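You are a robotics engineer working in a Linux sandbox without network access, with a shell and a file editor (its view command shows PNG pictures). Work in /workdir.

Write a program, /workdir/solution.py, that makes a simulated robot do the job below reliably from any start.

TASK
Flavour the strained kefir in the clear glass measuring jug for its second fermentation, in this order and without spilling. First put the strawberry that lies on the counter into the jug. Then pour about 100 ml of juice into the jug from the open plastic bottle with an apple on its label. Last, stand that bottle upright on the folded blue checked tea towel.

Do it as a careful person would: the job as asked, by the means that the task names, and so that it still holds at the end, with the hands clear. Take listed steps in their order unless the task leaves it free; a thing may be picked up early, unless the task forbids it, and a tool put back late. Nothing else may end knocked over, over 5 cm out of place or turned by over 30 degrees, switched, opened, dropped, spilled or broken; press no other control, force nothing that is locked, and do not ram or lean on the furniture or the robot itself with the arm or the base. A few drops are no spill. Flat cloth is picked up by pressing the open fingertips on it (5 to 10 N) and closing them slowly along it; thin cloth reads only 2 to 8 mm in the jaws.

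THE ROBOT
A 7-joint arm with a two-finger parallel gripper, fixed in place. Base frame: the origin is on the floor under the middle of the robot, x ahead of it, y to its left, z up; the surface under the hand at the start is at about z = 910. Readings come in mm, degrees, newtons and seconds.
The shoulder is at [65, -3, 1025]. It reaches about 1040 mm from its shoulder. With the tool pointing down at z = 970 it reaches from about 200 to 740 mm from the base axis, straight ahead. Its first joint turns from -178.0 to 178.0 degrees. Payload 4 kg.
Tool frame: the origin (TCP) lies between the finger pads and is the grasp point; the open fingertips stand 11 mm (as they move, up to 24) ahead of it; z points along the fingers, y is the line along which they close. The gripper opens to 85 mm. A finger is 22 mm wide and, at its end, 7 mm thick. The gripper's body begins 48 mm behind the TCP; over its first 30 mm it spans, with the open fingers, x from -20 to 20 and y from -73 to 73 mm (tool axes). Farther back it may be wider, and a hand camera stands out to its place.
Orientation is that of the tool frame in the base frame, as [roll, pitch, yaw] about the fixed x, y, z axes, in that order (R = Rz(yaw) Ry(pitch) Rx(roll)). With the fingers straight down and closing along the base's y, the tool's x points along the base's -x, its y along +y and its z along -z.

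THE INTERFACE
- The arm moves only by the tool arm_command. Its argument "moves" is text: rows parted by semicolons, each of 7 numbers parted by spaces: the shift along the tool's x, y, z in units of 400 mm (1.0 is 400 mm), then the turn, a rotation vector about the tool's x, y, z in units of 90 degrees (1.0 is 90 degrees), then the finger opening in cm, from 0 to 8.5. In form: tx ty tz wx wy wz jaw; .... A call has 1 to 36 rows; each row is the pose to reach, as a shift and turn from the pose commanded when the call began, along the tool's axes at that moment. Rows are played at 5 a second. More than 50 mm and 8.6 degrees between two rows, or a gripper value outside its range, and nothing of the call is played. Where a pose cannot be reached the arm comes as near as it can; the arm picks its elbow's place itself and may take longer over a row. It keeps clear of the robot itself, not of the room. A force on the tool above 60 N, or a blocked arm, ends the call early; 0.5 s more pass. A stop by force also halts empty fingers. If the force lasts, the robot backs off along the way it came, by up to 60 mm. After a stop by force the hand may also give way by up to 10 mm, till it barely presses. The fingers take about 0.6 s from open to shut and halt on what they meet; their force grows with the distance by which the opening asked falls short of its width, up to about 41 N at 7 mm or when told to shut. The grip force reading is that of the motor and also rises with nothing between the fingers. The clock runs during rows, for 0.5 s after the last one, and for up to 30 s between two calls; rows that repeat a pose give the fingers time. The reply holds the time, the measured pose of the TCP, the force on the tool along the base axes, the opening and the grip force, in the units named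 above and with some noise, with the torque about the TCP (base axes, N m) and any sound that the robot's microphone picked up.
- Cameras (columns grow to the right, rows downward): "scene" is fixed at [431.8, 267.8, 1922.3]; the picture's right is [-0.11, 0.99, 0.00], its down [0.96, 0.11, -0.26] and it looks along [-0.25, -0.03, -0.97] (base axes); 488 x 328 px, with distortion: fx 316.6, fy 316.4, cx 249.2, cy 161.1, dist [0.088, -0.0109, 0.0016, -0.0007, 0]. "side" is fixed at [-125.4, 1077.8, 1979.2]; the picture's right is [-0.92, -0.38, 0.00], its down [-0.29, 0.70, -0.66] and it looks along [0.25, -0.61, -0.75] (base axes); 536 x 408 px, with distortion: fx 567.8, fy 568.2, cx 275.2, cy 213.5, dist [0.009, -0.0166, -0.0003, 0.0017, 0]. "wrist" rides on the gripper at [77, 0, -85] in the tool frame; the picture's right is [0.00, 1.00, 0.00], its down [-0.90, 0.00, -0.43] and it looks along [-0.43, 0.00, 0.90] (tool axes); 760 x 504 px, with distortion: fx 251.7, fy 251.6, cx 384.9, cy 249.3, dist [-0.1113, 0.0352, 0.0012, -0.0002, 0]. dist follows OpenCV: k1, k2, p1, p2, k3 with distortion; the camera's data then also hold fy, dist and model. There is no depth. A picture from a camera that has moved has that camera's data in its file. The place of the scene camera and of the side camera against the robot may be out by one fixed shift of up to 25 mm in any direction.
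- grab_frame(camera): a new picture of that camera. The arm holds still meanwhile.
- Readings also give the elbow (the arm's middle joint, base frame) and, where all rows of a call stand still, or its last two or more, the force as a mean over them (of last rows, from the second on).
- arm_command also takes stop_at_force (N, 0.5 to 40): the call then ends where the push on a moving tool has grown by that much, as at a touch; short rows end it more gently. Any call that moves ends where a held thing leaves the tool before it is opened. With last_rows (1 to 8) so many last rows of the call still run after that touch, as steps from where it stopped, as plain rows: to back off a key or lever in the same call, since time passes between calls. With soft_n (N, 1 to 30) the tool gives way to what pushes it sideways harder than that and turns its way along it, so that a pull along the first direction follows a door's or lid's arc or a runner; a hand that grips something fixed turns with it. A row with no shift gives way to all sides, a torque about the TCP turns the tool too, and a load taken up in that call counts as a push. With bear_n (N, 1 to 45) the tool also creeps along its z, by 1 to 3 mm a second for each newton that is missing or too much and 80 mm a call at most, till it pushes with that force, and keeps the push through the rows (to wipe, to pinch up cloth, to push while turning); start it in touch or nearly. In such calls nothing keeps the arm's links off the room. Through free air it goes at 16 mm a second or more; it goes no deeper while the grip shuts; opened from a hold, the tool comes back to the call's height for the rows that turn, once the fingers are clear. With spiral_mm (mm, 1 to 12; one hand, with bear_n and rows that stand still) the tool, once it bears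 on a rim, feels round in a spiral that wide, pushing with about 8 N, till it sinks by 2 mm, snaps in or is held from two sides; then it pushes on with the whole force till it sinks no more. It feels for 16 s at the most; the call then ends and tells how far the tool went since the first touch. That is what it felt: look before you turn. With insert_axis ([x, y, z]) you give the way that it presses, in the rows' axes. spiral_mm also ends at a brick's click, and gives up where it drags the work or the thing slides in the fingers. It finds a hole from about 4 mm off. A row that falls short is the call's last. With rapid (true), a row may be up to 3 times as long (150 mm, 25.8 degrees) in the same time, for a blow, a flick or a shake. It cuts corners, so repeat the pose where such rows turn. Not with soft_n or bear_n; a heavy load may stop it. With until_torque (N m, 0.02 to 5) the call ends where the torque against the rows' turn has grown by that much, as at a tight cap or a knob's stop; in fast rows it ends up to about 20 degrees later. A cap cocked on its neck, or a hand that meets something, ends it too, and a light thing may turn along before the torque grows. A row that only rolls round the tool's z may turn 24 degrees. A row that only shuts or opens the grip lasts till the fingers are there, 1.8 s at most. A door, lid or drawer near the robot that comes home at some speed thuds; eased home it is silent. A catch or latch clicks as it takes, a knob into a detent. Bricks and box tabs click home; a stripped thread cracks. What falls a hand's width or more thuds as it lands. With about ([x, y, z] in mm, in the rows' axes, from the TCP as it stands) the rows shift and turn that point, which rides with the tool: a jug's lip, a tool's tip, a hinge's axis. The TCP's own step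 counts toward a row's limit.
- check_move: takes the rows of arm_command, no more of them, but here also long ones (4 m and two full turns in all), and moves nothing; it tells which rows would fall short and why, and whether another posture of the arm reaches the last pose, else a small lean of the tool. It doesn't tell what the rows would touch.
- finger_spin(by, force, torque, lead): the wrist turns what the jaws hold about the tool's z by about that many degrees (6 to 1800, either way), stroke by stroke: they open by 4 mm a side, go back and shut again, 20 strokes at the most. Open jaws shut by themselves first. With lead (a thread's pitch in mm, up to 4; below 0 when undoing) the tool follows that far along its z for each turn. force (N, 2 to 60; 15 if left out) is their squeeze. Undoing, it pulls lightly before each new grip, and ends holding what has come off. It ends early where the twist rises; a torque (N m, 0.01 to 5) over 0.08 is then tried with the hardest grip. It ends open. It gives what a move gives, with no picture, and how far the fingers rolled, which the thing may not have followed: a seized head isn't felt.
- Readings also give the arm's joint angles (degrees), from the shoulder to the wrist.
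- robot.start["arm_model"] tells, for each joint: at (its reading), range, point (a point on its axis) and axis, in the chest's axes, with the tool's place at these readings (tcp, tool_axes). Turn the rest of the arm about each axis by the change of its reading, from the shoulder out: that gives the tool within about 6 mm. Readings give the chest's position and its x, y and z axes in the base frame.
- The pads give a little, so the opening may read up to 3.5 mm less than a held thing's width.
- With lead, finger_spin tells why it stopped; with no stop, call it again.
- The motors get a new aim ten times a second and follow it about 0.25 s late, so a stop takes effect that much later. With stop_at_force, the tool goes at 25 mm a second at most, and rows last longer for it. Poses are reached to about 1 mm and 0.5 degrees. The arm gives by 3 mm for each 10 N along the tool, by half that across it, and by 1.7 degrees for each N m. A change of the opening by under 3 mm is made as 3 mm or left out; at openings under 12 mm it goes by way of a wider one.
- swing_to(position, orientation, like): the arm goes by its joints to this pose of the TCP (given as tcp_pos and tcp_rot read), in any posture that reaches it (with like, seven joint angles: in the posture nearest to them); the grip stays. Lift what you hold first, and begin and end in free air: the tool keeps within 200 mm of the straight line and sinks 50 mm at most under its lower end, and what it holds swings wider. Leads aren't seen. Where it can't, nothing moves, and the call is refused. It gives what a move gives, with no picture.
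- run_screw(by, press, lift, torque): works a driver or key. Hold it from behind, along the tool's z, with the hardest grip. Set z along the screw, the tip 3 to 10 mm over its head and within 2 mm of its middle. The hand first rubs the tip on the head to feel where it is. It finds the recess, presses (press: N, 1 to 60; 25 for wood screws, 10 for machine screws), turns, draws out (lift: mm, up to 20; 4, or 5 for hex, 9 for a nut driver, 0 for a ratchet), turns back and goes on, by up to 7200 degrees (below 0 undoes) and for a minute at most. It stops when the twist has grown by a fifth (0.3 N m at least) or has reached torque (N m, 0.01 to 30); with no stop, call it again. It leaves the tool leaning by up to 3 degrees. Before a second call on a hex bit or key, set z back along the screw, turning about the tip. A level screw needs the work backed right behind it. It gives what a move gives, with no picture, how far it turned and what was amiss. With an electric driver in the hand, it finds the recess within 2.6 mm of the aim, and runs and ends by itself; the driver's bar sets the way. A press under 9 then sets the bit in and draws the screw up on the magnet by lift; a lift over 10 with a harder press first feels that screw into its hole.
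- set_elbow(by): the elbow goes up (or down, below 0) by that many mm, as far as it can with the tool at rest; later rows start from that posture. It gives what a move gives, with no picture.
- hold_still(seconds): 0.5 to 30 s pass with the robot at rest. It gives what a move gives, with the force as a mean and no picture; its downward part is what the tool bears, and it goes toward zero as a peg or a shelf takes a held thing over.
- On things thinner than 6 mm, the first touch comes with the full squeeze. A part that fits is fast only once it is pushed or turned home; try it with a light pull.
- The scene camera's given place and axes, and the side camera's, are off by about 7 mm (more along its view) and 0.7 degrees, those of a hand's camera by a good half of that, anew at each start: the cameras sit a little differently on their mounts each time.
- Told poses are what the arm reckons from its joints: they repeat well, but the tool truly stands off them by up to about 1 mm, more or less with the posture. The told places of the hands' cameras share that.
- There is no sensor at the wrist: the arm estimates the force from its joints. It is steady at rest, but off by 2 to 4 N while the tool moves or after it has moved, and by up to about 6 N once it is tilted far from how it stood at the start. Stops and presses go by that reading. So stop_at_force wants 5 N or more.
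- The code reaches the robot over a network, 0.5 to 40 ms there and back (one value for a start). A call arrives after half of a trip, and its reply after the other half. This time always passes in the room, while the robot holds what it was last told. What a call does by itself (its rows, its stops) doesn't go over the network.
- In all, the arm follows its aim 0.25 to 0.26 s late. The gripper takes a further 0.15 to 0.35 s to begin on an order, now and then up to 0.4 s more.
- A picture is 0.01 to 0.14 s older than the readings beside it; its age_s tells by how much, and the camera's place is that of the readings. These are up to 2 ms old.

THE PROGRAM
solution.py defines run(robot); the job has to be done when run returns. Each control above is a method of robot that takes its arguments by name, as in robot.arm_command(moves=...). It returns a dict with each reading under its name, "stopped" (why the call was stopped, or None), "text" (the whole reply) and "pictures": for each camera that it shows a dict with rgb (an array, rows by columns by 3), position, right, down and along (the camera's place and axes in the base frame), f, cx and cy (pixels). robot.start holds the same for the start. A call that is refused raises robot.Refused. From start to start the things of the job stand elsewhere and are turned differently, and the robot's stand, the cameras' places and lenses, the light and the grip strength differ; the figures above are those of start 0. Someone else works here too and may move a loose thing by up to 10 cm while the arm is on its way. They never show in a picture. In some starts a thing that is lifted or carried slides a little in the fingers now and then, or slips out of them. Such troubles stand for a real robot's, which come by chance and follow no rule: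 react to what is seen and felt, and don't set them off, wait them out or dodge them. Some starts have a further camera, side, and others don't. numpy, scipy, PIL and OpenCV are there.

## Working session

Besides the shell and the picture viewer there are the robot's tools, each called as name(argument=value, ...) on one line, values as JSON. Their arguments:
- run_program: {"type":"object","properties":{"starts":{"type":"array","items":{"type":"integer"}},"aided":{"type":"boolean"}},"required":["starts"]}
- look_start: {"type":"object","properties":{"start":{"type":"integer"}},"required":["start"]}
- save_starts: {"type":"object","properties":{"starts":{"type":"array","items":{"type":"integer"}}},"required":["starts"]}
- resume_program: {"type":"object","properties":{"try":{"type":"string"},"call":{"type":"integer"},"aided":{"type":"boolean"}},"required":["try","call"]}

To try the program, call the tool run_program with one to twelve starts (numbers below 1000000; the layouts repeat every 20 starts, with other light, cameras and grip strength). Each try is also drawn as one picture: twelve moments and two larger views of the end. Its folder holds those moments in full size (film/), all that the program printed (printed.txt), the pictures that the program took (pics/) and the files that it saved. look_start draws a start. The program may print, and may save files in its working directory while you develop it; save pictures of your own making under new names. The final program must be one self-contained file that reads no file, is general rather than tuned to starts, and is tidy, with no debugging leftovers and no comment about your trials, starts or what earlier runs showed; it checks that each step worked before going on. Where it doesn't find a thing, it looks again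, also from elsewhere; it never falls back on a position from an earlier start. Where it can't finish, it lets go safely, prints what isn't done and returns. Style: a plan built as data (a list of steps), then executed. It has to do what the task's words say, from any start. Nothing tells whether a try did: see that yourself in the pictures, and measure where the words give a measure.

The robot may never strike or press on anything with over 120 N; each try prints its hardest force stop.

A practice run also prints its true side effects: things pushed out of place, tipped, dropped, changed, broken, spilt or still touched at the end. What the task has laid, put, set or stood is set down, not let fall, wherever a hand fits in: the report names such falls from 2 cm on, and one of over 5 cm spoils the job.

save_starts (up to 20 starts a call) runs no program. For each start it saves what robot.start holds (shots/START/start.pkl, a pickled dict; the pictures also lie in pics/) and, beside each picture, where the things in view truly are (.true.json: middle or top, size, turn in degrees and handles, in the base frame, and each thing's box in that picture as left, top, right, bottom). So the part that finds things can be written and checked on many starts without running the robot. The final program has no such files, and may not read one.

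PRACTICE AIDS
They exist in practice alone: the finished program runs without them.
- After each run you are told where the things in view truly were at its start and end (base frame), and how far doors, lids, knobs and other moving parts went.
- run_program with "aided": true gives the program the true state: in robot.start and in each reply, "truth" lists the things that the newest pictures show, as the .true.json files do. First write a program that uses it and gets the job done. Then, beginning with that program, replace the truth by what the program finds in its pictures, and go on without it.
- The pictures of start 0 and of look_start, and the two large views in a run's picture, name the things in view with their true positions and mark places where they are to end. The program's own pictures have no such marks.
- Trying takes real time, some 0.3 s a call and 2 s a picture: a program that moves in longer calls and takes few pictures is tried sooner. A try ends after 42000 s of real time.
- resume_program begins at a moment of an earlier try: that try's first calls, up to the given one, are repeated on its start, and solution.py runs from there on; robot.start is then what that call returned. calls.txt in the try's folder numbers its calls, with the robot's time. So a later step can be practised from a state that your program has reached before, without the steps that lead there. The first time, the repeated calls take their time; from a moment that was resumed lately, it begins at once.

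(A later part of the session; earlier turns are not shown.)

```bash
cd /workdir && cat src/35_calib.py src/40_find.py src/45_hold.py src/50_gauge.py
```

```text
def matches(first, second, counter):
    """Pixels of two views that show the same spots of the counter's speckle."""
    patch = Patch((first.place + second.place) / 2, 560, 2.0, counter)
    maps, both = [], True
    for view in (first, second):
        light, seen = patch.lifted(view, view.light, 0)
        maps.append(light - cv2.GaussianBlur(light, (0, 0), 5))
        both = both & seen & patch.within(view.place, 1.5 * (view.place[2] - counter))
    half, slack = 16, 14
    both = cv2.erode(both.astype(np.uint8), np.ones((2 * half + 9, 2 * half + 9)))
    here, there = [], []
    for row, column in itertools.product(range(half + slack, len(both) - half - slack, 24), repeat=2):
        if not both[row, column]:
            continue
        spot, area = (image[row - size:row + size + 1, column - size:column + size + 1]
                      for image, size in zip(maps, (half, half + slack)))
        place, likeness = summit(cv2.matchTemplate(area, spot, cv2.TM_CCOEFF_NORMED))
        if likeness > 0.65 and np.abs(place - slack).max() < slack - 1:
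            here.append(patch.at(row, column))
            there.append(patch.at(*(place - slack + (row, column))))
    return first.project(np.reshape(here, (-1, 3))), second.project(np.reshape(there, (-1, 3)))


def calibrate(rig, views):
    """Sets the rig so that the views agree on the counter."""
    pairs, hues = [], []
    for first, second in itertools.combinations(views, 2):
        here, there = matches(first, second, rig.counter)
        if len(here) > 4:
            pairs.append((first.told, first.straightened(here), second.told, second.straightened(there)))
            hues.append(cv2.remap(cv2.blur(first.ratios, (9, 9)), here[None].astype(np.float32), None, 0)[0])
    if not pairs:
        raise Setback("the counter is not in view")

    def unpack(x):
        return pose(x[:3], Rotation.from_rotvec(x[3:6], degrees=True).as_matrix()), NOMINAL_COUNTER + x[6]

    def on_counter(frame, rays, height):
        rays = rays @ frame[:3, :3].T
        return frame[:2, 3] + rays[:, :2] * ((height - frame[2, 3]) / rays[:, 2:])

    def misfit(x):
        mount, height = unpack(x)
        gaps = [on_counter(first @ mount, here, height) - on_counter(second @ mount, there, height)
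                for first, here, second, there in pairs]
        return np.concatenate([*(gap.ravel() for gap in gaps), np.tile(x / [4, 4, 4, 0.5, 0.5, 0.5, 1], 12)])

    rough = least_squares(misfit, np.zeros(7), loss="soft_l1").x
    rig.mount, rig.counter = unpack(least_squares(misfit, rough, loss="cauchy").x)
    rig.hue = np.median(np.vstack(hues), axis=0)


# ---------------------------------------------------------------- finding the things

Thing = namedtuple("Thing", "place yaw")


def pooled(views, patch, scores):
    """The views' scores over a patch as one: a view counts where it sees the counter steeply."""
    total, weight = 0.0, 0.0
    for view in views:
        steep = ramp(unit(view.place - patch.points)[..., 2], 0.35, 0.85)
        share = steep * patch.spread(patch.lifted(view, view.light, KEFIR_HEIGHT)[1], patch.band(0, 30)[0])
        if share.max() > 0.05:
            total, weight = total + share * scores(view, patch), weight + share
    return np.where(patch.wanted, total / np.maximum(weight, 0.25 if len(views) == 1 else 1.3), 0.0)


def blob_at(mask, patch, place):
    """The points of the mask's connected part that lies nearest to a place."""
    labels = cv2.connectedComponents(mask.astype(np.uint8))[1]
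    distance = np.where(mask, np.linalg.norm(patch.points - place, axis=2), np.inf)
    return mask & (labels == labels.flat[np.argmin(distance)])


def berry_scores(view, patch):
    """A red spot of a strawberry's size with nothing red round it."""
    red, seen = patch.lifted(view, ramp(view.red, 0.45, 0.9), BERRY_MIDDLE)
    return patch.mean(red, seen, 0, 14) - 2 * patch.mean(red, seen, 29, 38)


def find_berry(views, patch):
    """The middle of the red outline, and the direction from there to the green leaves."""
    place, score = patch.peak(pooled(views, patch, berry_scores))
    if score < 0.25:
        return None
    close = Patch(place, 45, 0.5, place[2])
    view = max(views, key=lambda view: berry_scores(view, close)[90, 90] * unit(view.place - place)[2] ** 2)
    red, seen = close.lifted(view, view.red, BERRY_MIDDLE)
    body = blob_at(seen & (red > 0.55), close, place)
    if body.sum() * close.step ** 2 < 250:
        return None
    outline = cv2.convexHull(close.points[body][:, :2].astype(np.float32))
    moments = cv2.moments(outline)
    place = np.array([moments["m10"] / moments["m00"], moments["m01"] / moments["m00"], place[2]])
    green = close.lifted(view, ramp(view.yellow - view.red, 0.3, 0.7) * (view.red < -0.15), BERRY_MIDDLE)[0]
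    green = green * seen * close.within(place, 30)
    leaves = np.tensordot(green, close.points, 2) / max(green.sum(), 1)
    return Thing(place, bearing(leaves - close.points[body].mean(axis=0)) if green.sum() > 8 else None)


def towel_scores(view, patch):
    """A blue area of the towel's size with nothing blue round it."""
    blue, seen = patch.lifted(view, ramp(-view.warm, 0.75, 1.05), TOWEL_HEIGHT)
    return patch.mean(blue, seen, 0, 90) - patch.mean(blue, seen, 120, 140)


def find_towel(views, patch):
    """The square of the towel's size that covers most of the blue and none of the counter."""
    place, score = patch.peak(pooled(views, patch, towel_scores))
    if score < 0.2:
        return None
    close = Patch(place, 180, 2.0, place[2])

    def cloth(view, area):
        cool, seen = area.lifted(view, ramp(-view.warm, 0.2, 0.7), TOWEL_HEIGHT - 3)
        return seen * (cool - 0.5)

    evidence, fits = pooled(views, close, cloth), []
    for yaw in range(0, 90, 3):
        square = np.zeros((121, 121), np.float32)
        cv2.fillConvexPoly(square, np.round(cv2.boxPoints(((60, 60), (TOWEL_SIDE / 2,) * 2, yaw))).astype(int), 1)
        fits.append((*close.peak(close.spread(evidence, square / square.sum())), yaw))
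    place, score, yaw = max(fits, key=lambda fit: fit[1])
    return Thing(place, yaw) if score > 0.15 else None


def jug_scores(view, patch, rise=0.0):
    """The dark disc of the kefir, with the rings of the glass rim above it."""
    level, radius = KEFIR_HEIGHT + rise, KEFIR_RADIUS + rise / 7
    light, seen = patch.lifted(view, view.light - np.median(view.light[view.free > 0]), level)
    darker = patch.mean(light, seen, radius + 3, radius + 12) - patch.mean(light, seen, radius - 16, radius - 2)
    disc = patch.roundness(view, level, radius - 2, radius + 2, 1)
    rim = patch.roundness(view, JUG_HEIGHT - 4, JUG_RADIUS - 10, JUG_RADIUS, 2)
    grey = patch.mean(*patch.lifted(view, label_colour(view), level), 0, radius)
    return (np.minimum(disc, 2.5 * rim) + 1.5 * np.minimum(rim, disc) + 0.5 * np.clip(darker, 0, 0.35)
            - shortfall(0.3 - grey, 0))


def find_jug(views, patch, rise=0.0):
    place, score = patch.peak(pooled(views, patch, lambda view, area: jug_scores(view, area, rise)))
    return Thing(place, None) if score > 0.62 else None


def bottle_scores(view, patch):
    """The yellow ring at the neck, with the white label under it."""
    yellow, seen = patch.lifted(view, ring_colour(view), RING_HEIGHT)
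    ring = patch.mean(yellow, seen, RING_RADIUS - 3, RING_RADIUS + 1) - np.maximum(
        patch.mean(yellow, seen, 0, RING_RADIUS - 9), patch.mean(yellow, seen, RING_RADIUS + 5, RING_RADIUS + 11))
    white, seen = patch.lifted(view, label_colour(view), LABEL_TOP - 10)
    label = patch.mean(white, seen, BOTTLE_HALF - 1, BOTTLE_HALF + 5) - patch.mean(white, seen, 0, 20)
    return ring + 0.3 * label


def ring_colour(view):
    return ramp(view.yellow - np.abs(view.red), -0.1, 0.7)


def label_colour(view):
    return ramp(-view.warm, 0.1, 0.45)


class BottleFit:
    """Rates poses of the bottle by how well its ring and the top edge of its label match a view."""

    def __init__(self, view):
        self.view, self.ring, self.label = view, ring_colour(view), label_colour(view)

    def contrast(self, image, poses, points, offsets):
        """For each pose, the image's mean at the points less its mean at the points shifted by the offsets."""
        spots = np.einsum("nij,mj->nmi", poses[:, :3, :3], np.vstack([points, *(points + o for o in offsets)]))
        values, seen = self.view.sample(image, spots + poses[:, None, :3, 3])
        values, seen = (a.reshape(len(poses), -1, len(points)) for a in (values, seen))
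        return ((values[:, 0] - values[:, 1:].mean(axis=1)) * seen.all(axis=1)).mean(axis=1)

    def label_scores(self, poses, slack):
        edge, outward = rounded_square(BOTTLE_HALF - 1, BOTTLE_CORNER)
        return (self.contrast(self.label, poses, edge + (LABEL_TOP - slack) * UP, [2 * slack * UP])
                + self.contrast(self.label, poses, edge - slack * outward + (LABEL_TOP - 8) * UP, [2 * slack * outward]))

    def rim_scores(self, poses, slack):
        edge = rounded_square(BOTTLE_HALF - 1, BOTTLE_CORNER, 96)[0]
        return self.contrast(self.label, poses, edge + (LABEL_TOP - slack) * UP, [2 * slack * UP])

    def scores(self, poses, slack):
        ring = circle(RING_RADIUS - 0.5, 32)
        flanks = [(3 + slack) * UP, -(3 + slack) * UP, ring * (slack + 1) / RING_RADIUS]
        return self.contrast(self.ring, poses, ring + RING_HEIGHT * UP, flanks) + self.label_scores(poses, slack)


def best_fit(rate, posed, spans, stiffness):
    """The parameters of the best rated pose, sought in ever finer grids within their spans, and its rating.

    Each parameter costs its stiffness for each unit that it is off zero.
    """
    middle, spans = np.zeros(len(spans)), np.array(spans, float)
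    for count, slack in ((11, 4.0), (7, 2.5), (5, 1.5), (5, 1.0)):
        trials = middle + spans * np.array(list(itertools.product(np.linspace(-1, 1, count), repeat=len(spans))))
        scores = rate(np.array([posed(*trial) for trial in trials]), slack) - np.abs(trials) @ stiffness
        middle, spans = trials[np.argmax(scores)], spans * 2.4 / (count - 1)
    return middle, float(rate(posed(*middle)[None], 2.5)[0])


def track_bottle(view, near, steady=0.001):
    """The bottle where it stands close to a known place, or None. Steady is the stiffness of the known yaw."""
    (x, y, yaw), score = best_fit(
        BottleFit(view).scores, lambda x, y, yaw: pose(near.place + (x, y, 0)) @ turn("z", near.yaw + yaw),
        (14, 14, 45), (0, 0, steady))
    return Thing(near.place + (x, y, 0), near.yaw + yaw) if score > 0.3 else None


def find_bottle(views, patch):
    place, score = patch.peak(pooled(views, patch, bottle_scores))
    if score < 0.1:
        return None
    aslant = sorted(views, key=lambda view: abs(unit(view.place - place - LABEL_TOP * UP)[2] - 0.8))
    return next(filter(None, (track_bottle(view, Thing(place, 0.0), 0.0) for view in aslant)), None)


FINDERS = {"bottle": find_bottle, "jug": find_jug, "towel": find_towel, "strawberry": find_berry}



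# ---------------------------------------------------------------- the bottle in the hand

def wall_steps(view, image, bottle, heights, span):
    """By how much an image's values rise across each height of the bottle's far wall, as seen from inside."""
    def mean_at(offsets):
        levels = (heights[:, None] + offsets)[..., None, None]
        across = np.column_stack([np.ones(21), np.linspace(-0.5, 0.5, 21), np.zeros(21)])
        points = ((bottle_half(levels) - 1) * across + levels * UP).reshape(-1, 21, 3)
        return np.median(view.sample(image, carry(bottle, points))[0], axis=1).reshape(len(heights), -1).mean(axis=1)

    offsets = np.linspace(0.2, span, 6)
    return mean_at(offsets) - mean_at(-offsets)


def first_step(view, image, bottle, low, high, span, least):
    """The lowest height of the far wall where an image's values step up by so much, or None."""
    heights = np.arange(low, high, 0.25)
    steps = wall_steps(view, image, bottle, heights, span) if len(heights) else np.zeros(0)
    if not (steps > least).any():
        return None
    first = np.argmax(steps > least)
    return heights[first + np.argmax(steps[first:first + int(6 * span)])]


class Hold:
    """How the bottle sits in the fingers, by its label's top edge. The first view shows it standing at a known pose."""

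    def __init__(self, view, tool, bottle):
        self.pose = np.linalg.inv(tool) @ bottle

    def follow(self, view, tool):
        """Corrects the pose as the bottle has slid and swivelled between the pads."""
        def slid(ahead, down, pitch):
            return self.pose @ pose((ahead, 0, LABEL_TOP - down)) @ turn("y", pitch) @ pose(-LABEL_TOP * UP)

        found, score = best_fit(BottleFit(view).rim_scores, lambda *slide: tool @ slid(*slide),
                                (20, 35, 6), (0.003, 0.001, 0.01))
        self.score = score
        if score > 0.08:
            self.pose = slid(*found)

    def level(self, view, tool):
        """The height of the juice in the upright bottle, or None. Where the label's top shows, it serves as the mark."""
        bottle = tool @ self.pose
        juice = first_step(view, view.light - view.warm, bottle, 45, 190, 3.0, 0.45)
        if juice is None:
            return None
        label = first_step(view, view.warm, bottle, max(juice + 1.5, LABEL_TOP - 8), LABEL_TOP + 8, 1.2, 0.06)
        return float(bottle[2, :3] @ (BOTTLE_HALF - 1, 0, juice + LABEL_TOP - (label or LABEL_TOP)))


# ---------------------------------------------------------------- measuring the juice

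def onset_tilt(level):
    """The tilt at which juice begins to run from the bottle. An unknown level counts as a high one."""
    return float(np.interp(level or 165, [40, 110, 150, 200], [94, 82, 74, 45]))


def safe_tilt(onset):
    """A tilt at which the bottle can be moved about without spilling."""
    return min(45.0, onset - 25)


class Gauge:
    """Adds up the juice that leaves the bottle, from the weight it loses while the arm stands still.

    Each move shifts the force reading, so the flow across a move is taken from the flows before and after it.
    """

    def __init__(self, wanted):
        self.wanted, self.stretches = wanted, [[]]

    def moved(self):
        self.stretches.append([])

    def add(self, clock, force):
        """Takes a reading. One that jumps sideways has shifted, as after a move."""
        stretch = self.stretches[-1]
        if stretch and apart(force, stretch[-1][2:]) > 0.09:
            self.moved()
        self.stretches[-1].append(np.array([clock, force[2] * ML_PER_NEWTON, *force[:2]]))

    @staticmethod
    def slope(samples):
        return max(0.0, np.polyfit([s[0] for s in samples], [s[1] for s in samples], 1)[0])

    @property
    def volume(self):
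        total, before = 0.0, None
        for stretch in (s for s in self.stretches if len(s) > 1):
            flow = self.slope(stretch[:3])
            if before:
                total += (stretch[0][0] - before[-1][0]) * (0.5 * self.slope(before[-3:]) + 0.5 * flow)
            total += stretch[-1][1] - stretch[0][1]
            before = stretch
            if total < 5 and flow < 1.5:
                total = 0.0
        return total

    @property
    def flow(self):
        return next((self.slope(stretch[-3:]) for stretch in self.stretches[::-1] if len(stretch) > 1), 0.0)

    def final(self):
        """The volume with what still runs out while the bottle is tilted back."""
        return self.volume + 0.8 * self.flow

    def enough(self):
        return len(self.stretches[-1]) > 1 and self.final() + 0.5 * self.flow >= self.wanted

    def sluggish(self):
        return len(self.stretches[-1]) > 2 and self.flow < min(4.0, 1.0 + (self.wanted - self.volume) / 12)

    def next_step(self):
        """By how many degrees to tilt on."""
        return 2.0 if self.wanted - self.volume > 55 else 1.0
```

```bash
cd /workdir && cat src/55_scene.py src/60_job.py src/70_plan.py
```

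```text
# ---------------------------------------------------------------- choosing the moves

Option = namedtuple("Option", "cost joints poses")
Stance = namedtuple("Stance", "azimuth side")

CAMERA = pose((77, 0, -85)) @ turn("y", -25.5) @ turn("z", 90)


def looking_at(target, distance, azimuth, dip):
    """The tool's pose that shows the target a little above the picture's middle, clear of the fingers."""
    sight = turn("z", azimuth) @ turn("y", dip) @ [1, 0, 0, 0]
    facing = aimed((0, 0, 0), azimuth, dip - 17)
    return shifted(facing, target - distance * sight[:3] - (facing @ CAMERA)[:3, 3])


def side_ways(azimuth):
    """Ways from a side grip back and up to free air, as shifts, each with its cost."""
    for back, rise in ((95, 20), (65, 85), (30, 135)):
        way = rise * UP - back * heading(azimuth)
        yield rise / 20, [way / 2, way, way + max(20, 110 - rise) * UP]


def cheapest(options, purpose):
    """The key and the value of the cheapest of the options that exist."""
    options = [(key, option) for key, option in options.items() if option]
    if not options:
        raise Setback(f"there is no way to {purpose}")
    return min(options, key=lambda item: item[1].cost)


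class Scene:
    """What is known of the things, and the moves that suit it."""

    def __init__(self, arm):
        self.arm, self.model = arm, arm.model
        self.rig = Rig()
        self.things = {}
        self.hold = None

    def outward(self, place):
        return bearing(place - self.model.base)

    def in_hand(self):
        """The hand, and the bottle if it is held, as balls in the tool frame."""
        balls = hand_balls(self.arm.jaw)
        return balls if self.hold is None else np.vstack([balls, moved_balls(self.hold.pose, bottle_balls())])

    def obstacles(self, *but, floor=0.0):
        """The robot's mast, the counter and the tall things on it as cylinders, but for those named."""
        cylinders = [MAST] if "counter" in but else [MAST, (0, 0, 5000, self.rig.counter + floor)]
        for name, outline in (("jug", JUG_OUTLINE), ("bottle", BOTTLE_OUTLINE)):
            if name in self.things and name not in but:
                x, y, z = self.things[name].place
                cylinders += [(x, y, radius, z + height) for radius, height in outline]
        return cylinders

    def option(self, poses, cost, cylinders, wrist_up=False, joints=None, room=25.0):
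        """Rates a row of tool poses by the joints' margins and the gaps to the obstacles, or gives None."""
        in_hand = self.in_hand()
        if min(gap_to(moved_balls(p, in_hand), cylinders) for p in poses) < 2:
            return None
        first = self.model.posture(poses[0], wrist_up) if joints is None else joints
        track = None if first is None else self.model.follow(poses, first)
        if track is None:
            return None
        gap, margin = self.arm.gap(track, in_hand, cylinders), self.model.margin(track)
        if gap < 2 or margin < 3:
            return None
        effort = np.abs(track[0] - self.arm.joints).max() / 30
        return Option(cost + effort + 2 * shortfall(gap, room) + 2 * shortfall(margin, 18), track[0], poses)

    def viewpoint(self, target, distance, dip, aside):
        azimuth, cylinders = self.outward(target) + aside, self.obstacles()
        return cheapest({(off, flatter, further): self.option(
            [looking_at(target, distance + further, azimuth + off, dip - flatter)],
            abs(off) / 3 + flatter + further / 5, cylinders, room=60)
            for off in (0, -25, 25, -50, 50) for flatter in (0, 15) for further in (0, 60, 120)}, "look")[1]

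    # ---- with the strawberry

    def berry_grasp(self):
        """From a hover down onto the strawberry, the fingers across its widest part where there is room."""
        berry = self.things["strawberry"]
        middle, yaw = berry.place + BERRY_MIDDLE * UP, berry.yaw or 0.0
        cylinders, balls, options = self.obstacles("counter"), self.in_hand(), {}
        for twist, lean, roll in itertools.product((0, -20, 20, -45, 45, 90), (0, 12, -12, 24, -24, 36), (0, -8, 8)):
            for flip in (0, 180):
                grasp = aimed(middle, yaw + twist + flip, 90 - lean) @ turn("x", roll) @ pose((0, 0, -12))
                grasp = shifted(grasp, shortfall(lowest(grasp, balls), self.rig.counter + 4) * UP)
                near = grasp @ pose((0, 0, -50))
                cost = 0.6 * min(abs(twist), 45) + 0.4 * abs(lean) + abs(roll)
                options[twist, flip, lean, roll] = self.option([shifted(near, 50 * UP), near, grasp], cost, cylinders)
        return cheapest(options, "reach the strawberry")[1]

    def berry_release(self):
        """From a hover down into the jug, as deep as the knuckles allow."""
        rim, cylinders, options = self.things["jug"].place + JUG_HEIGHT * UP, self.obstacles("jug"), {}
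        for yaw, lean in itertools.product(range(0, 360, 20), (0, 8, 16, 24, -8, -16)):
            release = aimed(rim, yaw, 90 - lean) @ pose((0, 0, 27))
            options[yaw, lean] = self.option([shifted(release, z * UP) for z in (115, 60, 0)], abs(lean), cylinders)
        return cheapest(options, "reach into the jug")[1]

    # ---- with the bottle

    def bottle_grasp(self):
        """From behind or above to the bottle's side, the fingers on two flat faces and the palm clear of it."""
        bottle, cylinders, options = self.things["bottle"], self.obstacles("bottle"), {}
        for azimuth, pitch in itertools.product(bottle.yaw + 90 * np.arange(4), (10, 18, 26)):
            grasp = aimed(bottle.place + GRIP_HEIGHT * UP + 0.6 * (8 - pitch) * heading(azimuth), azimuth, pitch)
            for cost, way in side_ways(azimuth):
                poses = [*(shifted(grasp, shift) for shift in way[::-1]), grasp]
                option = self.option([*poses, shifted(grasp, CARRY_HEIGHT * UP)], cost + (pitch - 10) / 2, cylinders,
                                     wrist_up=True)
                options[azimuth, pitch, cost] = option and option._replace(poses=poses)
        return cheapest(options, "reach the bottle")[1]

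    def tool_for(self, bottle):
        return bottle @ np.linalg.inv(self.hold.pose)

    def standing(self, place, azimuth):
        """The tool's pose that has the bottle upright with its foot at a place."""
        return self.tool_for(pose(place) @ turn("z", azimuth))

    def carrying(self, place, azimuth):
        """The tool's pose that has the bottle upright over a place, high enough to pass the jug."""
        return self.standing((place[0], place[1], self.rig.counter + CARRY_HEIGHT), azimuth)

    def way_to(self, goal):
        """Tool poses that right the bottle, carry it round the robot and end in the goal."""
        ends = []
        for tool in (self.arm.aim, goal):
            foot = tool @ self.hold.pose
            middle = carry(foot, GRIP_HEIGHT * UP)
            azimuth = self.outward(middle)
            ends.append((apart(middle, self.model.base), azimuth, wrap(bearing(foot[:3, 0]) - azimuth)))
        return [*(self.carrying(self.model.base + radius * heading(azimuth), azimuth + aside)
                  for radius, azimuth, aside in np.linspace(*ends, 7)), goal]

    def carry_option(self, poses, cost, cylinders):
        """Rates carrying the bottle to the first of the poses and on through the others."""
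        return self.option([*self.way_to(poses[0]), *poses[1:]], cost, cylinders, joints=self.arm.joints, room=12)

    def peeking(self, target, stance, tilt, wider=0.0):
        """The bottle tipped just short of a target, so that the camera sees past it, and high enough to pass the jug."""
        tool = self.tool_for(turn("z", stance.azimuth) @ turn("y", 12) @ turn("x", -stance.side * tilt))
        camera = tool @ CAMERA
        sight = camera[:3, :3] @ unit([-0.85 * stance.side, -wider, 1])
        height = camera[2, 3] - lowest(tool, self.in_hand()) + self.rig.counter + JUG_HEIGHT + 22
        return shifted(tool, target + (height - target[2]) / sight[2] * sight - camera[:3, 3])

    def pouring(self, stance, tilt):
        """The bottle tilted with its lip over the jug, as low as jug and counter allow."""
        jug, (azimuth, side) = self.things["jug"].place, stance
        lip = pose(jug - heading(azimuth + 90 * side) * (15 + 2 * shortfall(tilt, 55)))
        tool = self.tool_for(lip @ turn("z", azimuth) @ turn("x", -side * tilt)
                             @ pose((0, -side * MOUTH_RADIUS, -BOTTLE_HEIGHT)))
        x, y, z, size = moved_balls(tool, self.in_hand()).T
        lift, reach = self.rig.counter + 58 + size - z, size + 10
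        for radius, height in JUG_OUTLINE:
            outside = np.maximum(np.hypot(x - jug[0], y - jug[1]) - radius, 0)
            above = np.where(outside < reach, np.sqrt(np.maximum(reach ** 2 - outside ** 2, 0)), 3 * (reach - outside))
            lift = np.maximum(lift, jug[2] + height + above - z)
        return shifted(tool, lift.max() * UP)

    def pouring_stance(self, onset):
        """The hand's azimuth and the side to tip to, for juice that begins to run at a tilt."""
        jug, cylinders, options = self.things["jug"].place, self.obstacles(), {}
        for aside, side in itertools.product((-75, -60, -45, -30, -15, 15, 30, 45, 60, 75), (-1, 1)):
            stance = Stance(self.outward(jug) + aside, side)
            poses = [self.peeking(jug + KEFIR_HEIGHT * UP, stance, safe_tilt(onset)),
                     *(self.pouring(stance, tilt) for tilt in np.linspace(safe_tilt(onset), onset + 12, 5))]
            options[stance] = self.carry_option(poses, abs(aside) / 15, cylinders)
        return cheapest(options, "pour")[0]

    def peeking_stance(self, target, azimuth, tilt, wider):
        """A stance near an azimuth from which to peek at a target."""
        stances = [Stance(azimuth + off, side) for off in (0, -20, 20, -40, 40, -70, 70) for side in (-1, 1)]
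        return cheapest({stance: self.carry_option([self.peeking(target, stance, tilt, wider)],
                                                   abs(stance.azimuth - azimuth) / 4, self.obstacles())
                         for stance in stances}, "look past the bottle")[0]

    def setting_down(self, place):
        """The hand's azimuth for standing the bottle at a place, and the way out from there."""
        cylinders, options, ways = self.obstacles(floor=-20), {}, {}
        for aside in (-100, -85, -70, -55, -40, -25, 0, 25, 40, 55, 70, 85, 100):
            azimuth = self.outward(place) + aside
            down = self.standing(place, azimuth)
            for cost, way in side_ways(azimuth):
                poses = [self.carrying(place, azimuth), down, *(shifted(down, shift) for shift in way)]
                options[azimuth, cost], ways[azimuth, cost] = self.carry_option(poses, cost + abs(aside) / 15, cylinders), way
        key = cheapest(options, "set the bottle down")[0]
        return key[0], ways[key]


# ---------------------------------------------------------------- the steps

SURVEYS = (((-40, -6, 28, 62), 80), ((-55, -25, 10, 45, 68), 68), ((-45, -20, 5, 30, 55), 88))
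# For a close look at each thing: the height to aim at, the distance and the dip.
VIEWPOINTS = {"strawberry": (BERRY_MIDDLE, 260, 80), "jug": (KEFIR_HEIGHT, 280, 80),
              "bottle": (LABEL_TOP, 270, 50), "towel": (TOWEL_HEIGHT, 380, 70)}


class Job(Scene):
    """The steps of the job, and how far it has come."""

    def __init__(self, robot):
        super().__init__(Arm(robot))
        self.surveys = itertools.cycle(SURVEYS)
        self.calibrated = False
        self.carried, self.taken_from = None, None
        self.way_out = []
        self.berry_in_jug, self.bottle_on_towel = False, False
        self.first_level, self.level = None, None
        self.weighed, self.poured = 0.0, 0.0

    # ---- looking

    def view_of(self, picture):
        balls = [hand_balls(self.arm.jaw)]
        if self.carried == "strawberry":
            balls.append([(0, 0, 12, 24)])
        if self.hold:
            balls.append(moved_balls(self.hold.pose, [(0, 0, z, bottle_half(z) + 3) for z in range(20, 230, 20)]))
        return View(picture, self.rig, moved_balls(self.arm.measured(), np.vstack(balls)))

    def look(self):
        view = self.view_of(self.arm.robot.grab_frame(camera="wrist")["pictures"]["wrist"])
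        if self.hold:
            self.hold.follow(view, self.arm.measured())
        return view

    def missing(self):
        settled = (self.carried, "strawberry" if self.berry_in_jug else None)
        return [name for name in FINDERS if name not in self.things and name not in settled]

    def search(self, name, views, patch):
        """Looks for a thing on a patch of the counter, and notes its place. Returns whether it was found."""
        rise = (15 * self.berry_in_jug + self.poured) / JUG_ML_PER_MM
        found = find_jug(views, patch, rise) if name == "jug" else FINDERS[name](views, patch)
        if found:
            self.things[name] = found
            if name == "strawberry" and "jug" in self.things:
                self.berry_in_jug = apart(found.place, self.things["jug"].place) < KEFIR_RADIUS + 5
        return found is not None

    def spot(self, name, view):
        """Finds a thing anew near where it was. Returns whether it was found."""
        before = self.things[name]
        tracked = track_bottle(view, before) if name == "bottle" else None
        if tracked and apart(tracked.place, before.place) < 10:
            self.things[name] = tracked
            return True
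        patch = Patch(before.place, 270 if name == "towel" else 200, 1.5, before.place[2])
        patch.wanted = patch.within(before.place, 130)
        return self.search(name, [view], patch)

    def locate(self, name):
        """Has a close look at a thing, if need be from several sides, and at the tall things near it."""
        height, distance, dip = VIEWPOINTS[name]
        for further, aside in ((0, 0), (70, 30), (140, -30)):
            choice = self.viewpoint(self.things[name].place + height * UP, distance + further, dip, aside)
            self.arm.travel(choice.joints, self.obstacles())
            view = self.look()
            if self.spot(name, view):
                for other in {"jug", "bottle"} & self.things.keys() - {name}:
                    if apart(self.things[other].place, self.things[name].place) < 300:
                        self.spot(other, view)
                return
        del self.things[name]
        raise Setback(f"the {name} is no longer where it was")

    def survey(self):
        """Looks over the counter from high up, works out how the hand's camera sits, and finds what is missing."""
        self.put_back()
        azimuths, dip = next(self.surveys)
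        views = [self.view_of(self.arm.reading["pictures"]["wrist"])] if self.arm.reading is self.arm.robot.start else []
        cylinders = self.obstacles(floor=0 if "bottle" in self.things else BOTTLE_HEIGHT + 20)
        for azimuth in azimuths if self.outward(self.arm.aim[:3, 3]) < 20 else azimuths[::-1]:
            target = self.model.base + 500 * heading(azimuth) + self.rig.counter * UP
            self.arm.travel(self.model.posture(looking_at(target, 500, azimuth, dip)), cylinders)
            views.append(self.look())
        if not self.calibrated:
            calibrate(self.rig, views)
            self.calibrated = True
        patch = Patch((420, 60), 760, 2.5, self.rig.counter)
        patch.wanted = patch.within(self.model.base, 830) & ~patch.within(self.model.base, 230)
        unseen = [name for name in self.missing() if not self.search(name, views, patch)]
        if unseen:
            raise Setback(f"not seen: {', '.join(unseen)}")

    # ---- getting there and away

    def approach(self, name, choice):
        """Goes along the chosen poses to a thing. It looks from each but the last, and corrects the next by that."""
        planned = self.things[name]
        self.arm.travel(choice.joints, self.obstacles())
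        for count, goal in enumerate(choice.poses):
            now = self.things[name]
            swivel = (now.yaw - planned.yaw + 45) % 90 - 45 if name == "bottle" else 0.0
            if apart(now.place, planned.place) > 12 or abs(swivel) > 10:
                raise Setback(f"the {name} has been moved")
            self.go(pose(now.place) @ turn("z", swivel) @ pose(-planned.place) @ goal, step=12, angle=4)
            self.way_out = [earlier[:3, 3] - goal[:3, 3] for earlier in choice.poses[:count]][::-1]
            if goal is not choice.poses[-1] and not self.spot(name, self.look()):
                self.leave()
                self.locate(name)
                raise Setback(f"the {name} was out of sight")

    def go(self, *waypoints, **options):
        """Moves, and checks that the arm got there and still has what it carries."""
        arrived = self.arm.move(*waypoints, **options)
        self.check_grip()
        if not arrived:
            raise Setback(f"the arm did not get through ({self.arm.reading['stopped'] or 'out of reach'})")

    def leave(self):
        """Takes the hand back out to free air."""
        start, way, self.way_out = self.arm.aim, self.way_out, []
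        if way:
            self.arm.move(*(shifted(start, shift) for shift in way), step=15)

    def check_grip(self):
        """Notices when the carried thing has left the fingers. It is then looked for under the hand."""
        name, reading = self.carried, self.arm.reading
        if name is None or reading["grip_force"] > 0.7 and reading["gripper_width"] > self.arm.jaw + 0.2:
            return
        self.things[name] = self.taken_from._replace(place=np.append(self.arm.measured()[:2, 3], self.rig.counter))
        self.carried, self.hold = None, None
        raise Setback(f"the {name} has slipped out of the fingers")

    def recover(self):
        """After a setback: opens an empty hand and takes it out to free air."""
        with contextlib.suppress(Setback):
            if self.carried:
                self.arm.wait(0.5)
                self.check_grip()
        if not self.carried and self.arm.jaw < BERRY_OPENING:
            self.arm.set_jaw(self.arm.jaw + 8)
        elif not self.carried and self.arm.jaw > BERRY_OPENING:
            self.arm.set_jaw(OPEN)
        self.leave()

    def put_back(self):
        """Sets a held bottle down where it was taken from."""
        if self.carried == "bottle":
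            self.set_down(self.taken_from.place, *self.setting_down(self.taken_from.place))

    def let_go(self):
        """Sets down whatever is in the hand, where it was taken from."""
        self.put_back()
        if self.carried == "strawberry":
            self.things["strawberry"] = self.taken_from
            choice = self.berry_grasp()
            self.arm.travel(choice.joints, self.obstacles())
            self.arm.move(*choice.poses, step=12, stop_at_force=7)
            self.arm.set_jaw(BERRY_OPENING)
            self.carried = None
            self.arm.move(*choice.poses[-2::-1])

    # ---- the strawberry

    def pick_berry(self):
        self.arm.set_jaw(BERRY_OPENING)
        self.locate("strawberry")
        if self.berry_in_jug:
            return
        self.approach("strawberry", self.berry_grasp())
        for width in np.arange(39, 22, -1.5):
            self.arm.set_jaw(width + 3.5, width)
            if self.arm.reading["grip_force"] > BERRY_GRIP:
                break
        else:
            raise Setback("the fingers missed the strawberry")
        self.carried, self.taken_from = "strawberry", self.things.pop("strawberry")
        self.leave()
        self.check_grip()

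    def put_berry(self):
        self.approach("jug", self.berry_release())
        self.arm.set_jaw(self.arm.jaw + 7)
        self.carried = None
        self.leave()
        self.things["strawberry"] = Thing(self.things["jug"].place, None)
        if not (self.spot("strawberry", self.look()) and self.berry_in_jug):
            self.locate("strawberry")

    # ---- the bottle

    def take_bottle(self):
        self.arm.set_jaw(OPEN)
        self.locate("bottle")
        self.approach("bottle", self.bottle_grasp())
        self.arm.set_jaw(74, BOTTLE_GRIP)
        if not BOTTLE_GRIP + 1.5 < self.arm.reading["gripper_width"] < 76:
            raise Setback("the fingers did not close on the bottle's faces")
        view, tool, place = self.look(), self.arm.measured(), self.things["bottle"].place
        azimuth = bearing(tool[:3, 2])
        across = heading(azimuth + 90)
        self.hold = Hold(view, tool, pose(place - across * (across @ (place - tool[:3, 3]))) @ turn("z", azimuth))
        self.carried, self.taken_from = "bottle", self.things.pop("bottle")
        self.level = self.hold.level(view, tool)
        if not self.poured:
            self.first_level = self.level
        self.go(shifted(self.arm.aim, 10 * UP), step=5)
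        self.go(self.carrying(place, azimuth), step=15)
        self.way_out = []
        self.look()

    def carry_to(self, goal):
        self.go(*self.way_to(goal), step=25, angle=5)

    def peek(self, name, stance=None, azimuth=None):
        """Looks past the held bottle at a thing, if need be from elsewhere too, and checks that it has not moved."""
        planned, tilt = self.things[name], safe_tilt(onset_tilt(self.level))
        target = planned.place + VIEWPOINTS[name][0] * UP
        for wider, aside in ((0.0, 0), (0.35, -25), (0.5, 25)):
            if wider or not stance:
                stance = self.peeking_stance(target, (stance.azimuth if stance else azimuth) + aside, tilt, wider)
            self.carry_to(self.peeking(target, stance, tilt, wider))
            if self.spot(name, self.look()):
                if wider or apart(self.things[name].place, planned.place) > 20:
                    raise Setback(f"the {name} has been moved")
                return
        del self.things[name]
        raise Setback(f"the {name} is no longer where it was")

    def pour(self):
        onset = onset_tilt(self.level)
        stance = self.pouring_stance(onset)
        self.peek("jug", stance)
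        tilts = np.linspace(safe_tilt(onset), onset - 7, 8)
        try:
            self.go(*(self.pouring(stance, tilt) for tilt in tilts), step=15)
            self.look()
            self.meter(stance, tilts[-1], onset + 14)
        finally:
            if self.hold:
                self.arm.move(*(self.pouring(stance, tilt) for tilt in tilts[::-1]), step=20)
                self.arm.move(self.way_to(self.arm.aim)[0], step=20, angle=4)
        self.arm.wait(2.0)
        self.check_grip()
        self.level = self.hold.level(self.look(), self.arm.measured())
        if self.level and self.first_level:
            by_level = (self.first_level - self.level) * BOTTLE_ML_PER_MM
            self.poured = (by_level + self.weighed) / 2 if abs(by_level - self.weighed) < 35 else by_level
            self.weighed = self.poured

    def meter(self, stance, first, last):
        """Tilts the bottle on bit by bit, and weighs what runs out, until that is enough."""
        gauge = Gauge(JUICE_WANTED - self.poured)
        tilt = first
        try:
            while tilt < last and not gauge.enough():
                tilt += gauge.next_step()
                self.go(self.pouring(stance, tilt))
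                gauge.moved()
                while not (gauge.enough() or gauge.sluggish()):
                    self.arm.wait(0.5)
                    self.check_grip()
                    gauge.add(self.arm.reading["clock"], self.arm.reading["mean force"])
        finally:
            self.weighed = self.poured = self.poured + gauge.final()

    def set_down(self, place, azimuth, way):
        """Stands the held bottle at a place, by touch, and takes the hand away."""
        self.carry_to(self.carrying(place, azimuth))
        self.hold.level(self.look(), self.arm.measured())
        self.way_out = [(CARRY_HEIGHT - 40) * UP]
        self.go(self.standing(place + 25 * UP, azimuth), step=15, angle=3)
        self.look()
        felt = not self.arm.move(self.standing(place - 22 * UP, azimuth), step=2.5, stop_at_force=7)
        self.check_grip()
        foot = (self.arm.measured() @ self.hold.pose)[:3, 3]
        if not felt or abs(foot[2] - place[2]) > 10:
            raise Setback("the bottle did not touch down at the expected height")
        self.arm.set_jaw(68, 74, OPEN)
        self.things["bottle"] = Thing(np.append(foot[:2], place[2]), azimuth)
        self.carried, self.hold, self.way_out = None, None, way
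        self.leave()

    def stand_bottle(self):
        self.peek("towel", azimuth=self.setting_down(self.things["towel"].place + TOWEL_HEIGHT * UP)[0])
        place = self.things["towel"].place + TOWEL_HEIGHT * UP
        self.set_down(place, *self.setting_down(place))
        self.arm.move(shifted(self.arm.aim, 60 * UP), shifted(self.arm.aim, 60 * UP) @ turn("y", -30), step=20)
        view = self.look()
        for name in [name for name in ("bottle", "towel") if not self.spot(name, view)]:
            self.locate(name)
        self.bottle_on_towel = apart(self.things["bottle"].place, self.things["towel"].place) < 42
        if not self.bottle_on_towel:
            raise Setback("the bottle does not stand well on the towel")


# ---------------------------------------------------------------- the plan

Step = namedtuple("Step", "task action done tries")

PLAN = [
    Step("find the things", Job.survey, lambda job: not job.missing(), 5),
    Step("pick up the strawberry", Job.pick_berry, lambda job: job.berry_in_jug or job.carried == "strawberry", 8),
    Step("put the strawberry into the jug", Job.put_berry, lambda job: job.berry_in_jug, 8),
    Step("pick up the bottle", Job.take_bottle, lambda job: job.bottle_on_towel or job.carried == "bottle", 8),
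    Step("pour the juice", Job.pour, lambda job: job.poured > JUICE_WANTED - JUICE_SLACK, 6),
    Step("stand the bottle on the towel", Job.stand_bottle, lambda job: job.bottle_on_towel, 6),
]


def run(robot):
    """Always works on the first step that is not done, so that a setback leads back to the step that mends it."""
    job, tries = Job(robot), Counter()
    while True:
        step = next((step for step in PLAN if not step.done(job)), None)
        if step is None:
            print(f"Done: the strawberry and about {job.poured:.0f} ml of juice are in the jug, "
                  "and the bottle stands on the towel.")
            return
        if tries[step.task] == step.tries:
            break
        tries[step.task] += 1
        try:
            step.action(job)
        except (Setback, robot.Refused) as trouble:
            print(f"Trying to {step.task}: {trouble}.")
            job.recover()
    try:
        job.let_go()
    except (Setback, robot.Refused) as trouble:
        print(f"Trying to let go: {trouble}.")
    print("Not done: " + "; ".join(step.task for step in PLAN if not step.done(job)) + ".")
```

```bash
cd /workdir && ls dev tmp | head -100 && cat dev/spy.py dev/resume.py dev/e1.py && cat lab.py && cat brief.sh && cat tmp/t5.py
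```

```text
dev:
e1.py
mast.py
resume.py
spy.py

tmp:
a.png
b.png
m_scene0.png
m_scene1.png
m_side0.png
m_side1.png
m_wrist0.png
m_wrist1.png
t1.py
t2.py
t3.py
t4.py
t5.py
import json,inspect,traceback,time
STATE={}; LOG=[]
NAMES={'strawberry':'strawberry','jug':'glass measuring jug','bottle':'apple juice bottle','towel':'folded tea towel'}
def _r(v): return [round(float(x),1) for x in v]
def true_thing(name):
    t=STATE['truth'].get(NAMES[name])
    if not t: return None
    p=np.array(t['centre'],float); p[2]=910
    if name=='jug': p-=16*heading(t['yaw'])
    return Thing(p,t['yaw'])
class Spy:
    def __init__(s,r):
        s._r=r; s.start=r.start; s.Refused=r.Refused; s.n=0; s.last=r.start; STATE['truth']={}; s.seen(r.start)
    def seen(s,rep):
        for t in rep.get('truth',[]) or []:
            o=STATE['truth'].get(t['name']); job=STATE.get('job')
            if o and np.linalg.norm(np.subtract(o['centre'],t['centre']))>2.5 and not (job and NAMES.get(job.carried)==t['name']):
                print('   TRUTH',t['name'],o['centre'],'->',t['centre'],t['yaw'],t['tilt'])
            STATE['truth'][t['name']]=t
    def __getattr__(s,name):
        f=getattr(s._r,name)
        def call(**kw):
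            who=[x.function for x in inspect.stack(0)[1:10] if x.function not in('<lambda>','<genexpr>','<listcomp>','<module>','call','run','play','move','must_move','swing','look','go','w')][:3]
            try: rep=f(**kw)
            except s._r.Refused as e:
                print('REFUSED',name,who,e); raise
            s.n+=1; s.seen(rep); job=STATE.get('job')
            if name=='grab_frame':
                LOG.append(dict(n=s.n,cam=kw['camera'],who=who,tcp=s.last['tcp_pos'],rot=s.last['tcp_rot'],jaw=job.arm.jaw,held=job.hold and job.hold.pose.tolist(),carried=job.carried,poured=job.poured,
                    truth={k:v for k,v in STATE['truth'].items()},now=[t['name'] for t in rep.get('truth',[]) or []]))
                json.dump(LOG,open('log.json','w')); print(s.n,'PIC',len(LOG)-1,*who)
            elif 'tcp_pos' in rep:
                s.last=rep
                extra=[l for l in rep['text'].split('\n') if not l.startswith(('chest','elbow','joint','tcp_','clock','wrist_force','mean force','moment','grip'))]
                print(s.n,name[:5],'/'.join(who),'t',rep['clock'],rep['tcp_pos'],'F',rep.get('mean force',rep['wrist_force']),'w',rep['gripper_width'],rep['grip_force'],'q',[round(v) for v in rep['joint angles']],*extra)
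            return rep
        return call
def _after(cls,fn,g):
    f=getattr(cls,fn)
    def w(self,*a,**k):
        out=f(self,*a,**k); g(self,out,*a,**k); return out
    setattr(cls,fn,w)
def _found(job,ok,name,*a):
    t=true_thing(name); f=job.things.get(name)
    if not ok: print('   SEE',name,'NONE')
    else: print('   SEE',name,_r(f.place),f.yaw and round(f.yaw),*(('err',_r((f.place-t.place)[:2]),f.yaw and round(wrap(f.yaw-t.yaw))) if t else ()))
def _held(h,out,view,tool):
    t=STATE['truth'].get(NAMES['bottle']); B=tool@h.pose
    print('   HOLD',_r(h.pose[:3,3]),'level',out,*(('err',_r(carry(np.linalg.inv(B),t['centre'])-116.5*UP),'tilt',round(np.degrees(np.arccos(min(1,B[2,2])))),t['tilt']) if t else ()))
_after(Job,'__init__',lambda job,o,r: STATE.update(job=job))
_after(Job,'spot',_found); _after(Job,'search',lambda j,ok,name,views,p: len(views)>1 and _found(j,ok,name))
_after(Hold,'follow',_held); _after(Hold,'level',_held)
_after(Job,'meter',lambda j,o,*a: print('   GAUGE',j.weighed,a[1:]))
_cal=calibrate
def calibrate(rig,views):
    _cal(rig,views); print('   RIG',_r(rig.mount[:3,3]),_r(Rotation.from_matrix(rig.mount[:3,:3]).as_rotvec(degrees=True)),round(rig.counter,1),rig.hue)
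_run=run
def run(robot):
    t=time.process_time()
    try: _run(Spy(robot))
    except Exception: print(traceback.format_exc())
    print('CPU',time.process_time()-t)
    print('\n'*3+' '*3000)
import pickle
def revive(robot,k,rig):
    """a Job in the middle of a try"""
    st=pickle.load(open(f'/workdir/shots/{k%20}/start.pkl','rb'))
    robot.start=dict(robot.start); robot.start.setdefault('arm_model',st['arm_model'])
    job=Job(robot); job.calibrated=True
    job.rig.mount=pose(rig[0],Rotation.from_rotvec(rig[1],degrees=True).as_matrix()); job.rig.counter=910.; job.rig.hue=np.array(rig[2])
    for t in json.load(open(f'/workdir/shots/{k%20}/pics/000_scene.true.json'))['things']: STATE['truth'].setdefault(t['name'],t)
    for n in NAMES: job.things[n]=true_thing(n)
    return job
def inhand(job,tag=''):
    t=STATE['truth'][NAMES['bottle']]; print('   INHAND',tag,_r(carry(np.linalg.inv(job.arm.measured()),t['centre'])),t['tilt'],job.arm.reading['gripper_width'],job.arm.reading['grip_force'])
def _run(robot):
    job=revive(robot,1,([-3.6,2.4,-6.0],[-.1,0,.1],[.161,.362])); arm=job.arm; job.berry_in_jug=True
    arm.move(shifted(arm.aim,-32*UP),step=10)
    arm.set_jaw(74,58)
    view,tool,place=job.look(),arm.measured(),job.things['bottle'].place; az=bearing(tool[:3,2]); inhand(job)
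    base=arm.aim
    for z in (20,40,60,80,100,125): arm.move(shifted(base,z*UP),step=4); inhand(job,z)
    job.look()
    for z in (65,165,65,165): arm.move(shifted(base,z*UP),step=15); inhand(job,z)
    job.look()
"""offline helpers on the real sources"""
import json,glob,pickle,os,sys,time
for _f in sorted(glob.glob('/workdir/src/*.py')): exec(compile(open(_f).read(),_f,'exec'))
np.set_printoptions(precision=1,suppress=True,linewidth=200)
from mont import mont
NAMES={'strawberry':'strawberry','jug':'glass measuring jug','bottle':'apple juice bottle','towel':'folded tea towel'}
def picture(f):
    d=json.load(open(f[:-4]+'.json')); d['rgb']=cv2.imread(f)[:,:,::-1].copy(); return d
def tool_of(p,r): return pose(p,Rotation.from_euler('xyz',r,degrees=True).as_matrix())
def truth_thing(truth,name):
    t=truth[NAMES[name]]; p=np.array(t['centre'],float); p[2]=910
    if name=='jug': p-=16*heading(t['yaw'])
    return p,t['yaw']
class Run:
    def __init__(s,d):
        s.d=d; s.k=int(d.split('start')[-1]); s.log=json.load(open(d+'/log.json'))
        s.files=sorted(glob.glob(d+'/pics/*wrist.png'))
        s.first=s.files.pop(0); s.log=[l for l in s.log if l['cam']=='wrist']; s.rig=Rig(); s.cache={}
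    def start_view(s):
        st=pickle.load(open(f'/workdir/shots/{s.k%20}/start.pkl','rb')); p=picture(s.first)
        return s.make(p,tool_of(st['tcp_pos'],st['tcp_rot']),85)
    def survey(s): return [s.start_view()]+[s.view(i) for i in s.where('survey')]
    def calib(s):
        f=s.d+'/rig.pkl'
        if os.path.exists(f): s.rig.__dict__.update(pickle.load(open(f,'rb')))
        else: calibrate(s.rig,s.survey()); pickle.dump(s.rig.__dict__,open(f,'wb'))
        return s
    def make(s,p,tool,jaw,extra=None):
        balls=hand_balls(jaw)
        if extra is not None: balls=np.vstack([balls,extra])
        v=View(p,s.rig,moved_balls(tool,balls)); v.tool=tool; v.rgb=p['rgb']; return v
    def view(s,i,extra=None):
        l=s.log[i]
        v=s.make(picture(s.files[i]),tool_of(l['tcp'],l['rot']),l['jaw'],extra)
        v.log=l; v.name=s.d.split('/')[-1].replace('_start','s')+':%d'%i; return v
    def where(s,*who): return [i for i,l in enumerate(s.log) if all(w in l['who'] for w in who)]
def runs(pat='*'): return [Run(d).calib() for d in sorted(glob.glob('/workdir/runs/'+pat)) if os.path.exists(d+'/log.json') and int(d.split('/')[-1][:3])>=10]
def heat(s,lo,hi): return cv2.applyColorMap((ramp(s,lo,hi)*255).astype(np.uint8),cv2.COLORMAP_JET)[::-1]
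def second(patch,s,p,r=25): return float(s[~patch.within(p,r)].max())
def plot(curves,xr,yr,w=600,h=400):
    im=np.full((h,w,3),255,np.uint8); cols=[(255,0,0),(0,160,0),(0,0,255),(0,160,200),(200,0,200),(0,0,0),(200,160,0),(120,120,120)]
    for x in np.linspace(*xr,11): u=int((x-xr[0])/(xr[1]-xr[0])*w); cv2.line(im,(u,0),(u,h),(220,)*3); cv2.putText(im,'%g'%round(x,2),(u,h-4),0,.4,(0,0,0))
    for y in np.linspace(*yr,6): v=int(h-(y-yr[0])/(yr[1]-yr[0])*h); cv2.line(im,(0,v),(w,v),(220,)*3); cv2.putText(im,'%g'%round(y,2),(0,v+12),0,.4,(0,0,0))
    for k,(x,y,*n) in enumerate(curves):
        P=np.c_[(np.array(x)-xr[0])/(xr[1]-xr[0])*w,h-(np.array(y)-yr[0])/(yr[1]-yr[0])*h]
        cv2.polylines(im,[np.round(P).astype(np.int32)],False,cols[k%8],1,cv2.LINE_AA)
        if n: cv2.putText(im,str(n[0]),(w-90,15+14*k),0,.45,cols[k%8])
    return im
#!/bin/bash
# short digest of a dev run
for d in "$@"; do echo "== $d"; grep -vE "^[0-9]+ (swing|hold_|arm_c|PIC)" $d/printed.txt | grep -v '^ *$' | sed 's/^ *//' | cut -c1-170; grep -E "stopped|out of reach|sound|thud" $d/printed.txt | sed -E 's/ q \[[^]]*\]//' | cut -c1-230; done
import sys; sys.path.insert(0,'/workdir')
from lab import *
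def mk(d,src):
    r=Run('/workdir/runs/'+d); r.rig=runs(src)[0].rig; n=len(r.log); r.files=sorted(glob.glob(r.d+'/pics/*wrist.png'))[-n:]; return r
S=[(r,range(18,25)) for r in runs('010*')]+[(runs('011_start1')[0],range(22,25)),(mk('012_start1','011_start1'),range(4)),(mk('013_start1','011_start1'),range(3))]
ims=[]
for r,I in S:
    v=r.view(I[0])
    c=np.array(v.log['truth']['apple juice bottle']['centre']); B=pose([c[0],c[1],910])@turn('z',bearing(v.tool[:3,2]))
    h=Hold(v,v.tool,B); h0=h.pose.copy()
    for i in I:
        v=r.view(i); t0=time.time(); h.follow(v,v.tool); B=v.tool@h.pose;  lev=h.level(v,v.tool) if B[2,2]>.97 else None
        t=v.log['truth']['apple juice bottle']; c=carry(np.linalg.inv(B),t['centre'])-116.5*UP
        print(v.name,'score %.2f'%h.score,'level',lev and round(lev,1),'err',c,'tilt %.1f'%np.degrees(np.arccos(min(1,B[2,2]))),t['tilt'],'pitch %.1f'%np.degrees(np.arcsin((np.linalg.inv(h0)@h.pose)[0,2])),'%.2fs'%(time.time()-t0))
        im=cv2.cvtColor((label_colour(v)*255*(.4+.6*v.free)).astype(np.uint8),cv2.COLOR_GRAY2BGR)
        for p in v.project(carry(B,rounded_square(36,18,48)[0]+LABEL_TOP*UP)): cv2.circle(im,tuple(np.round(p).astype(int)),1,(0,0,255),-1)
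        im=im[130:450,235:535].copy(); cv2.putText(im,v.name,(5,15),0,.6,(0,255,0),2); ims.append(im)
cv2.imwrite('tmp/a.png',mont(ims,7,280))
```

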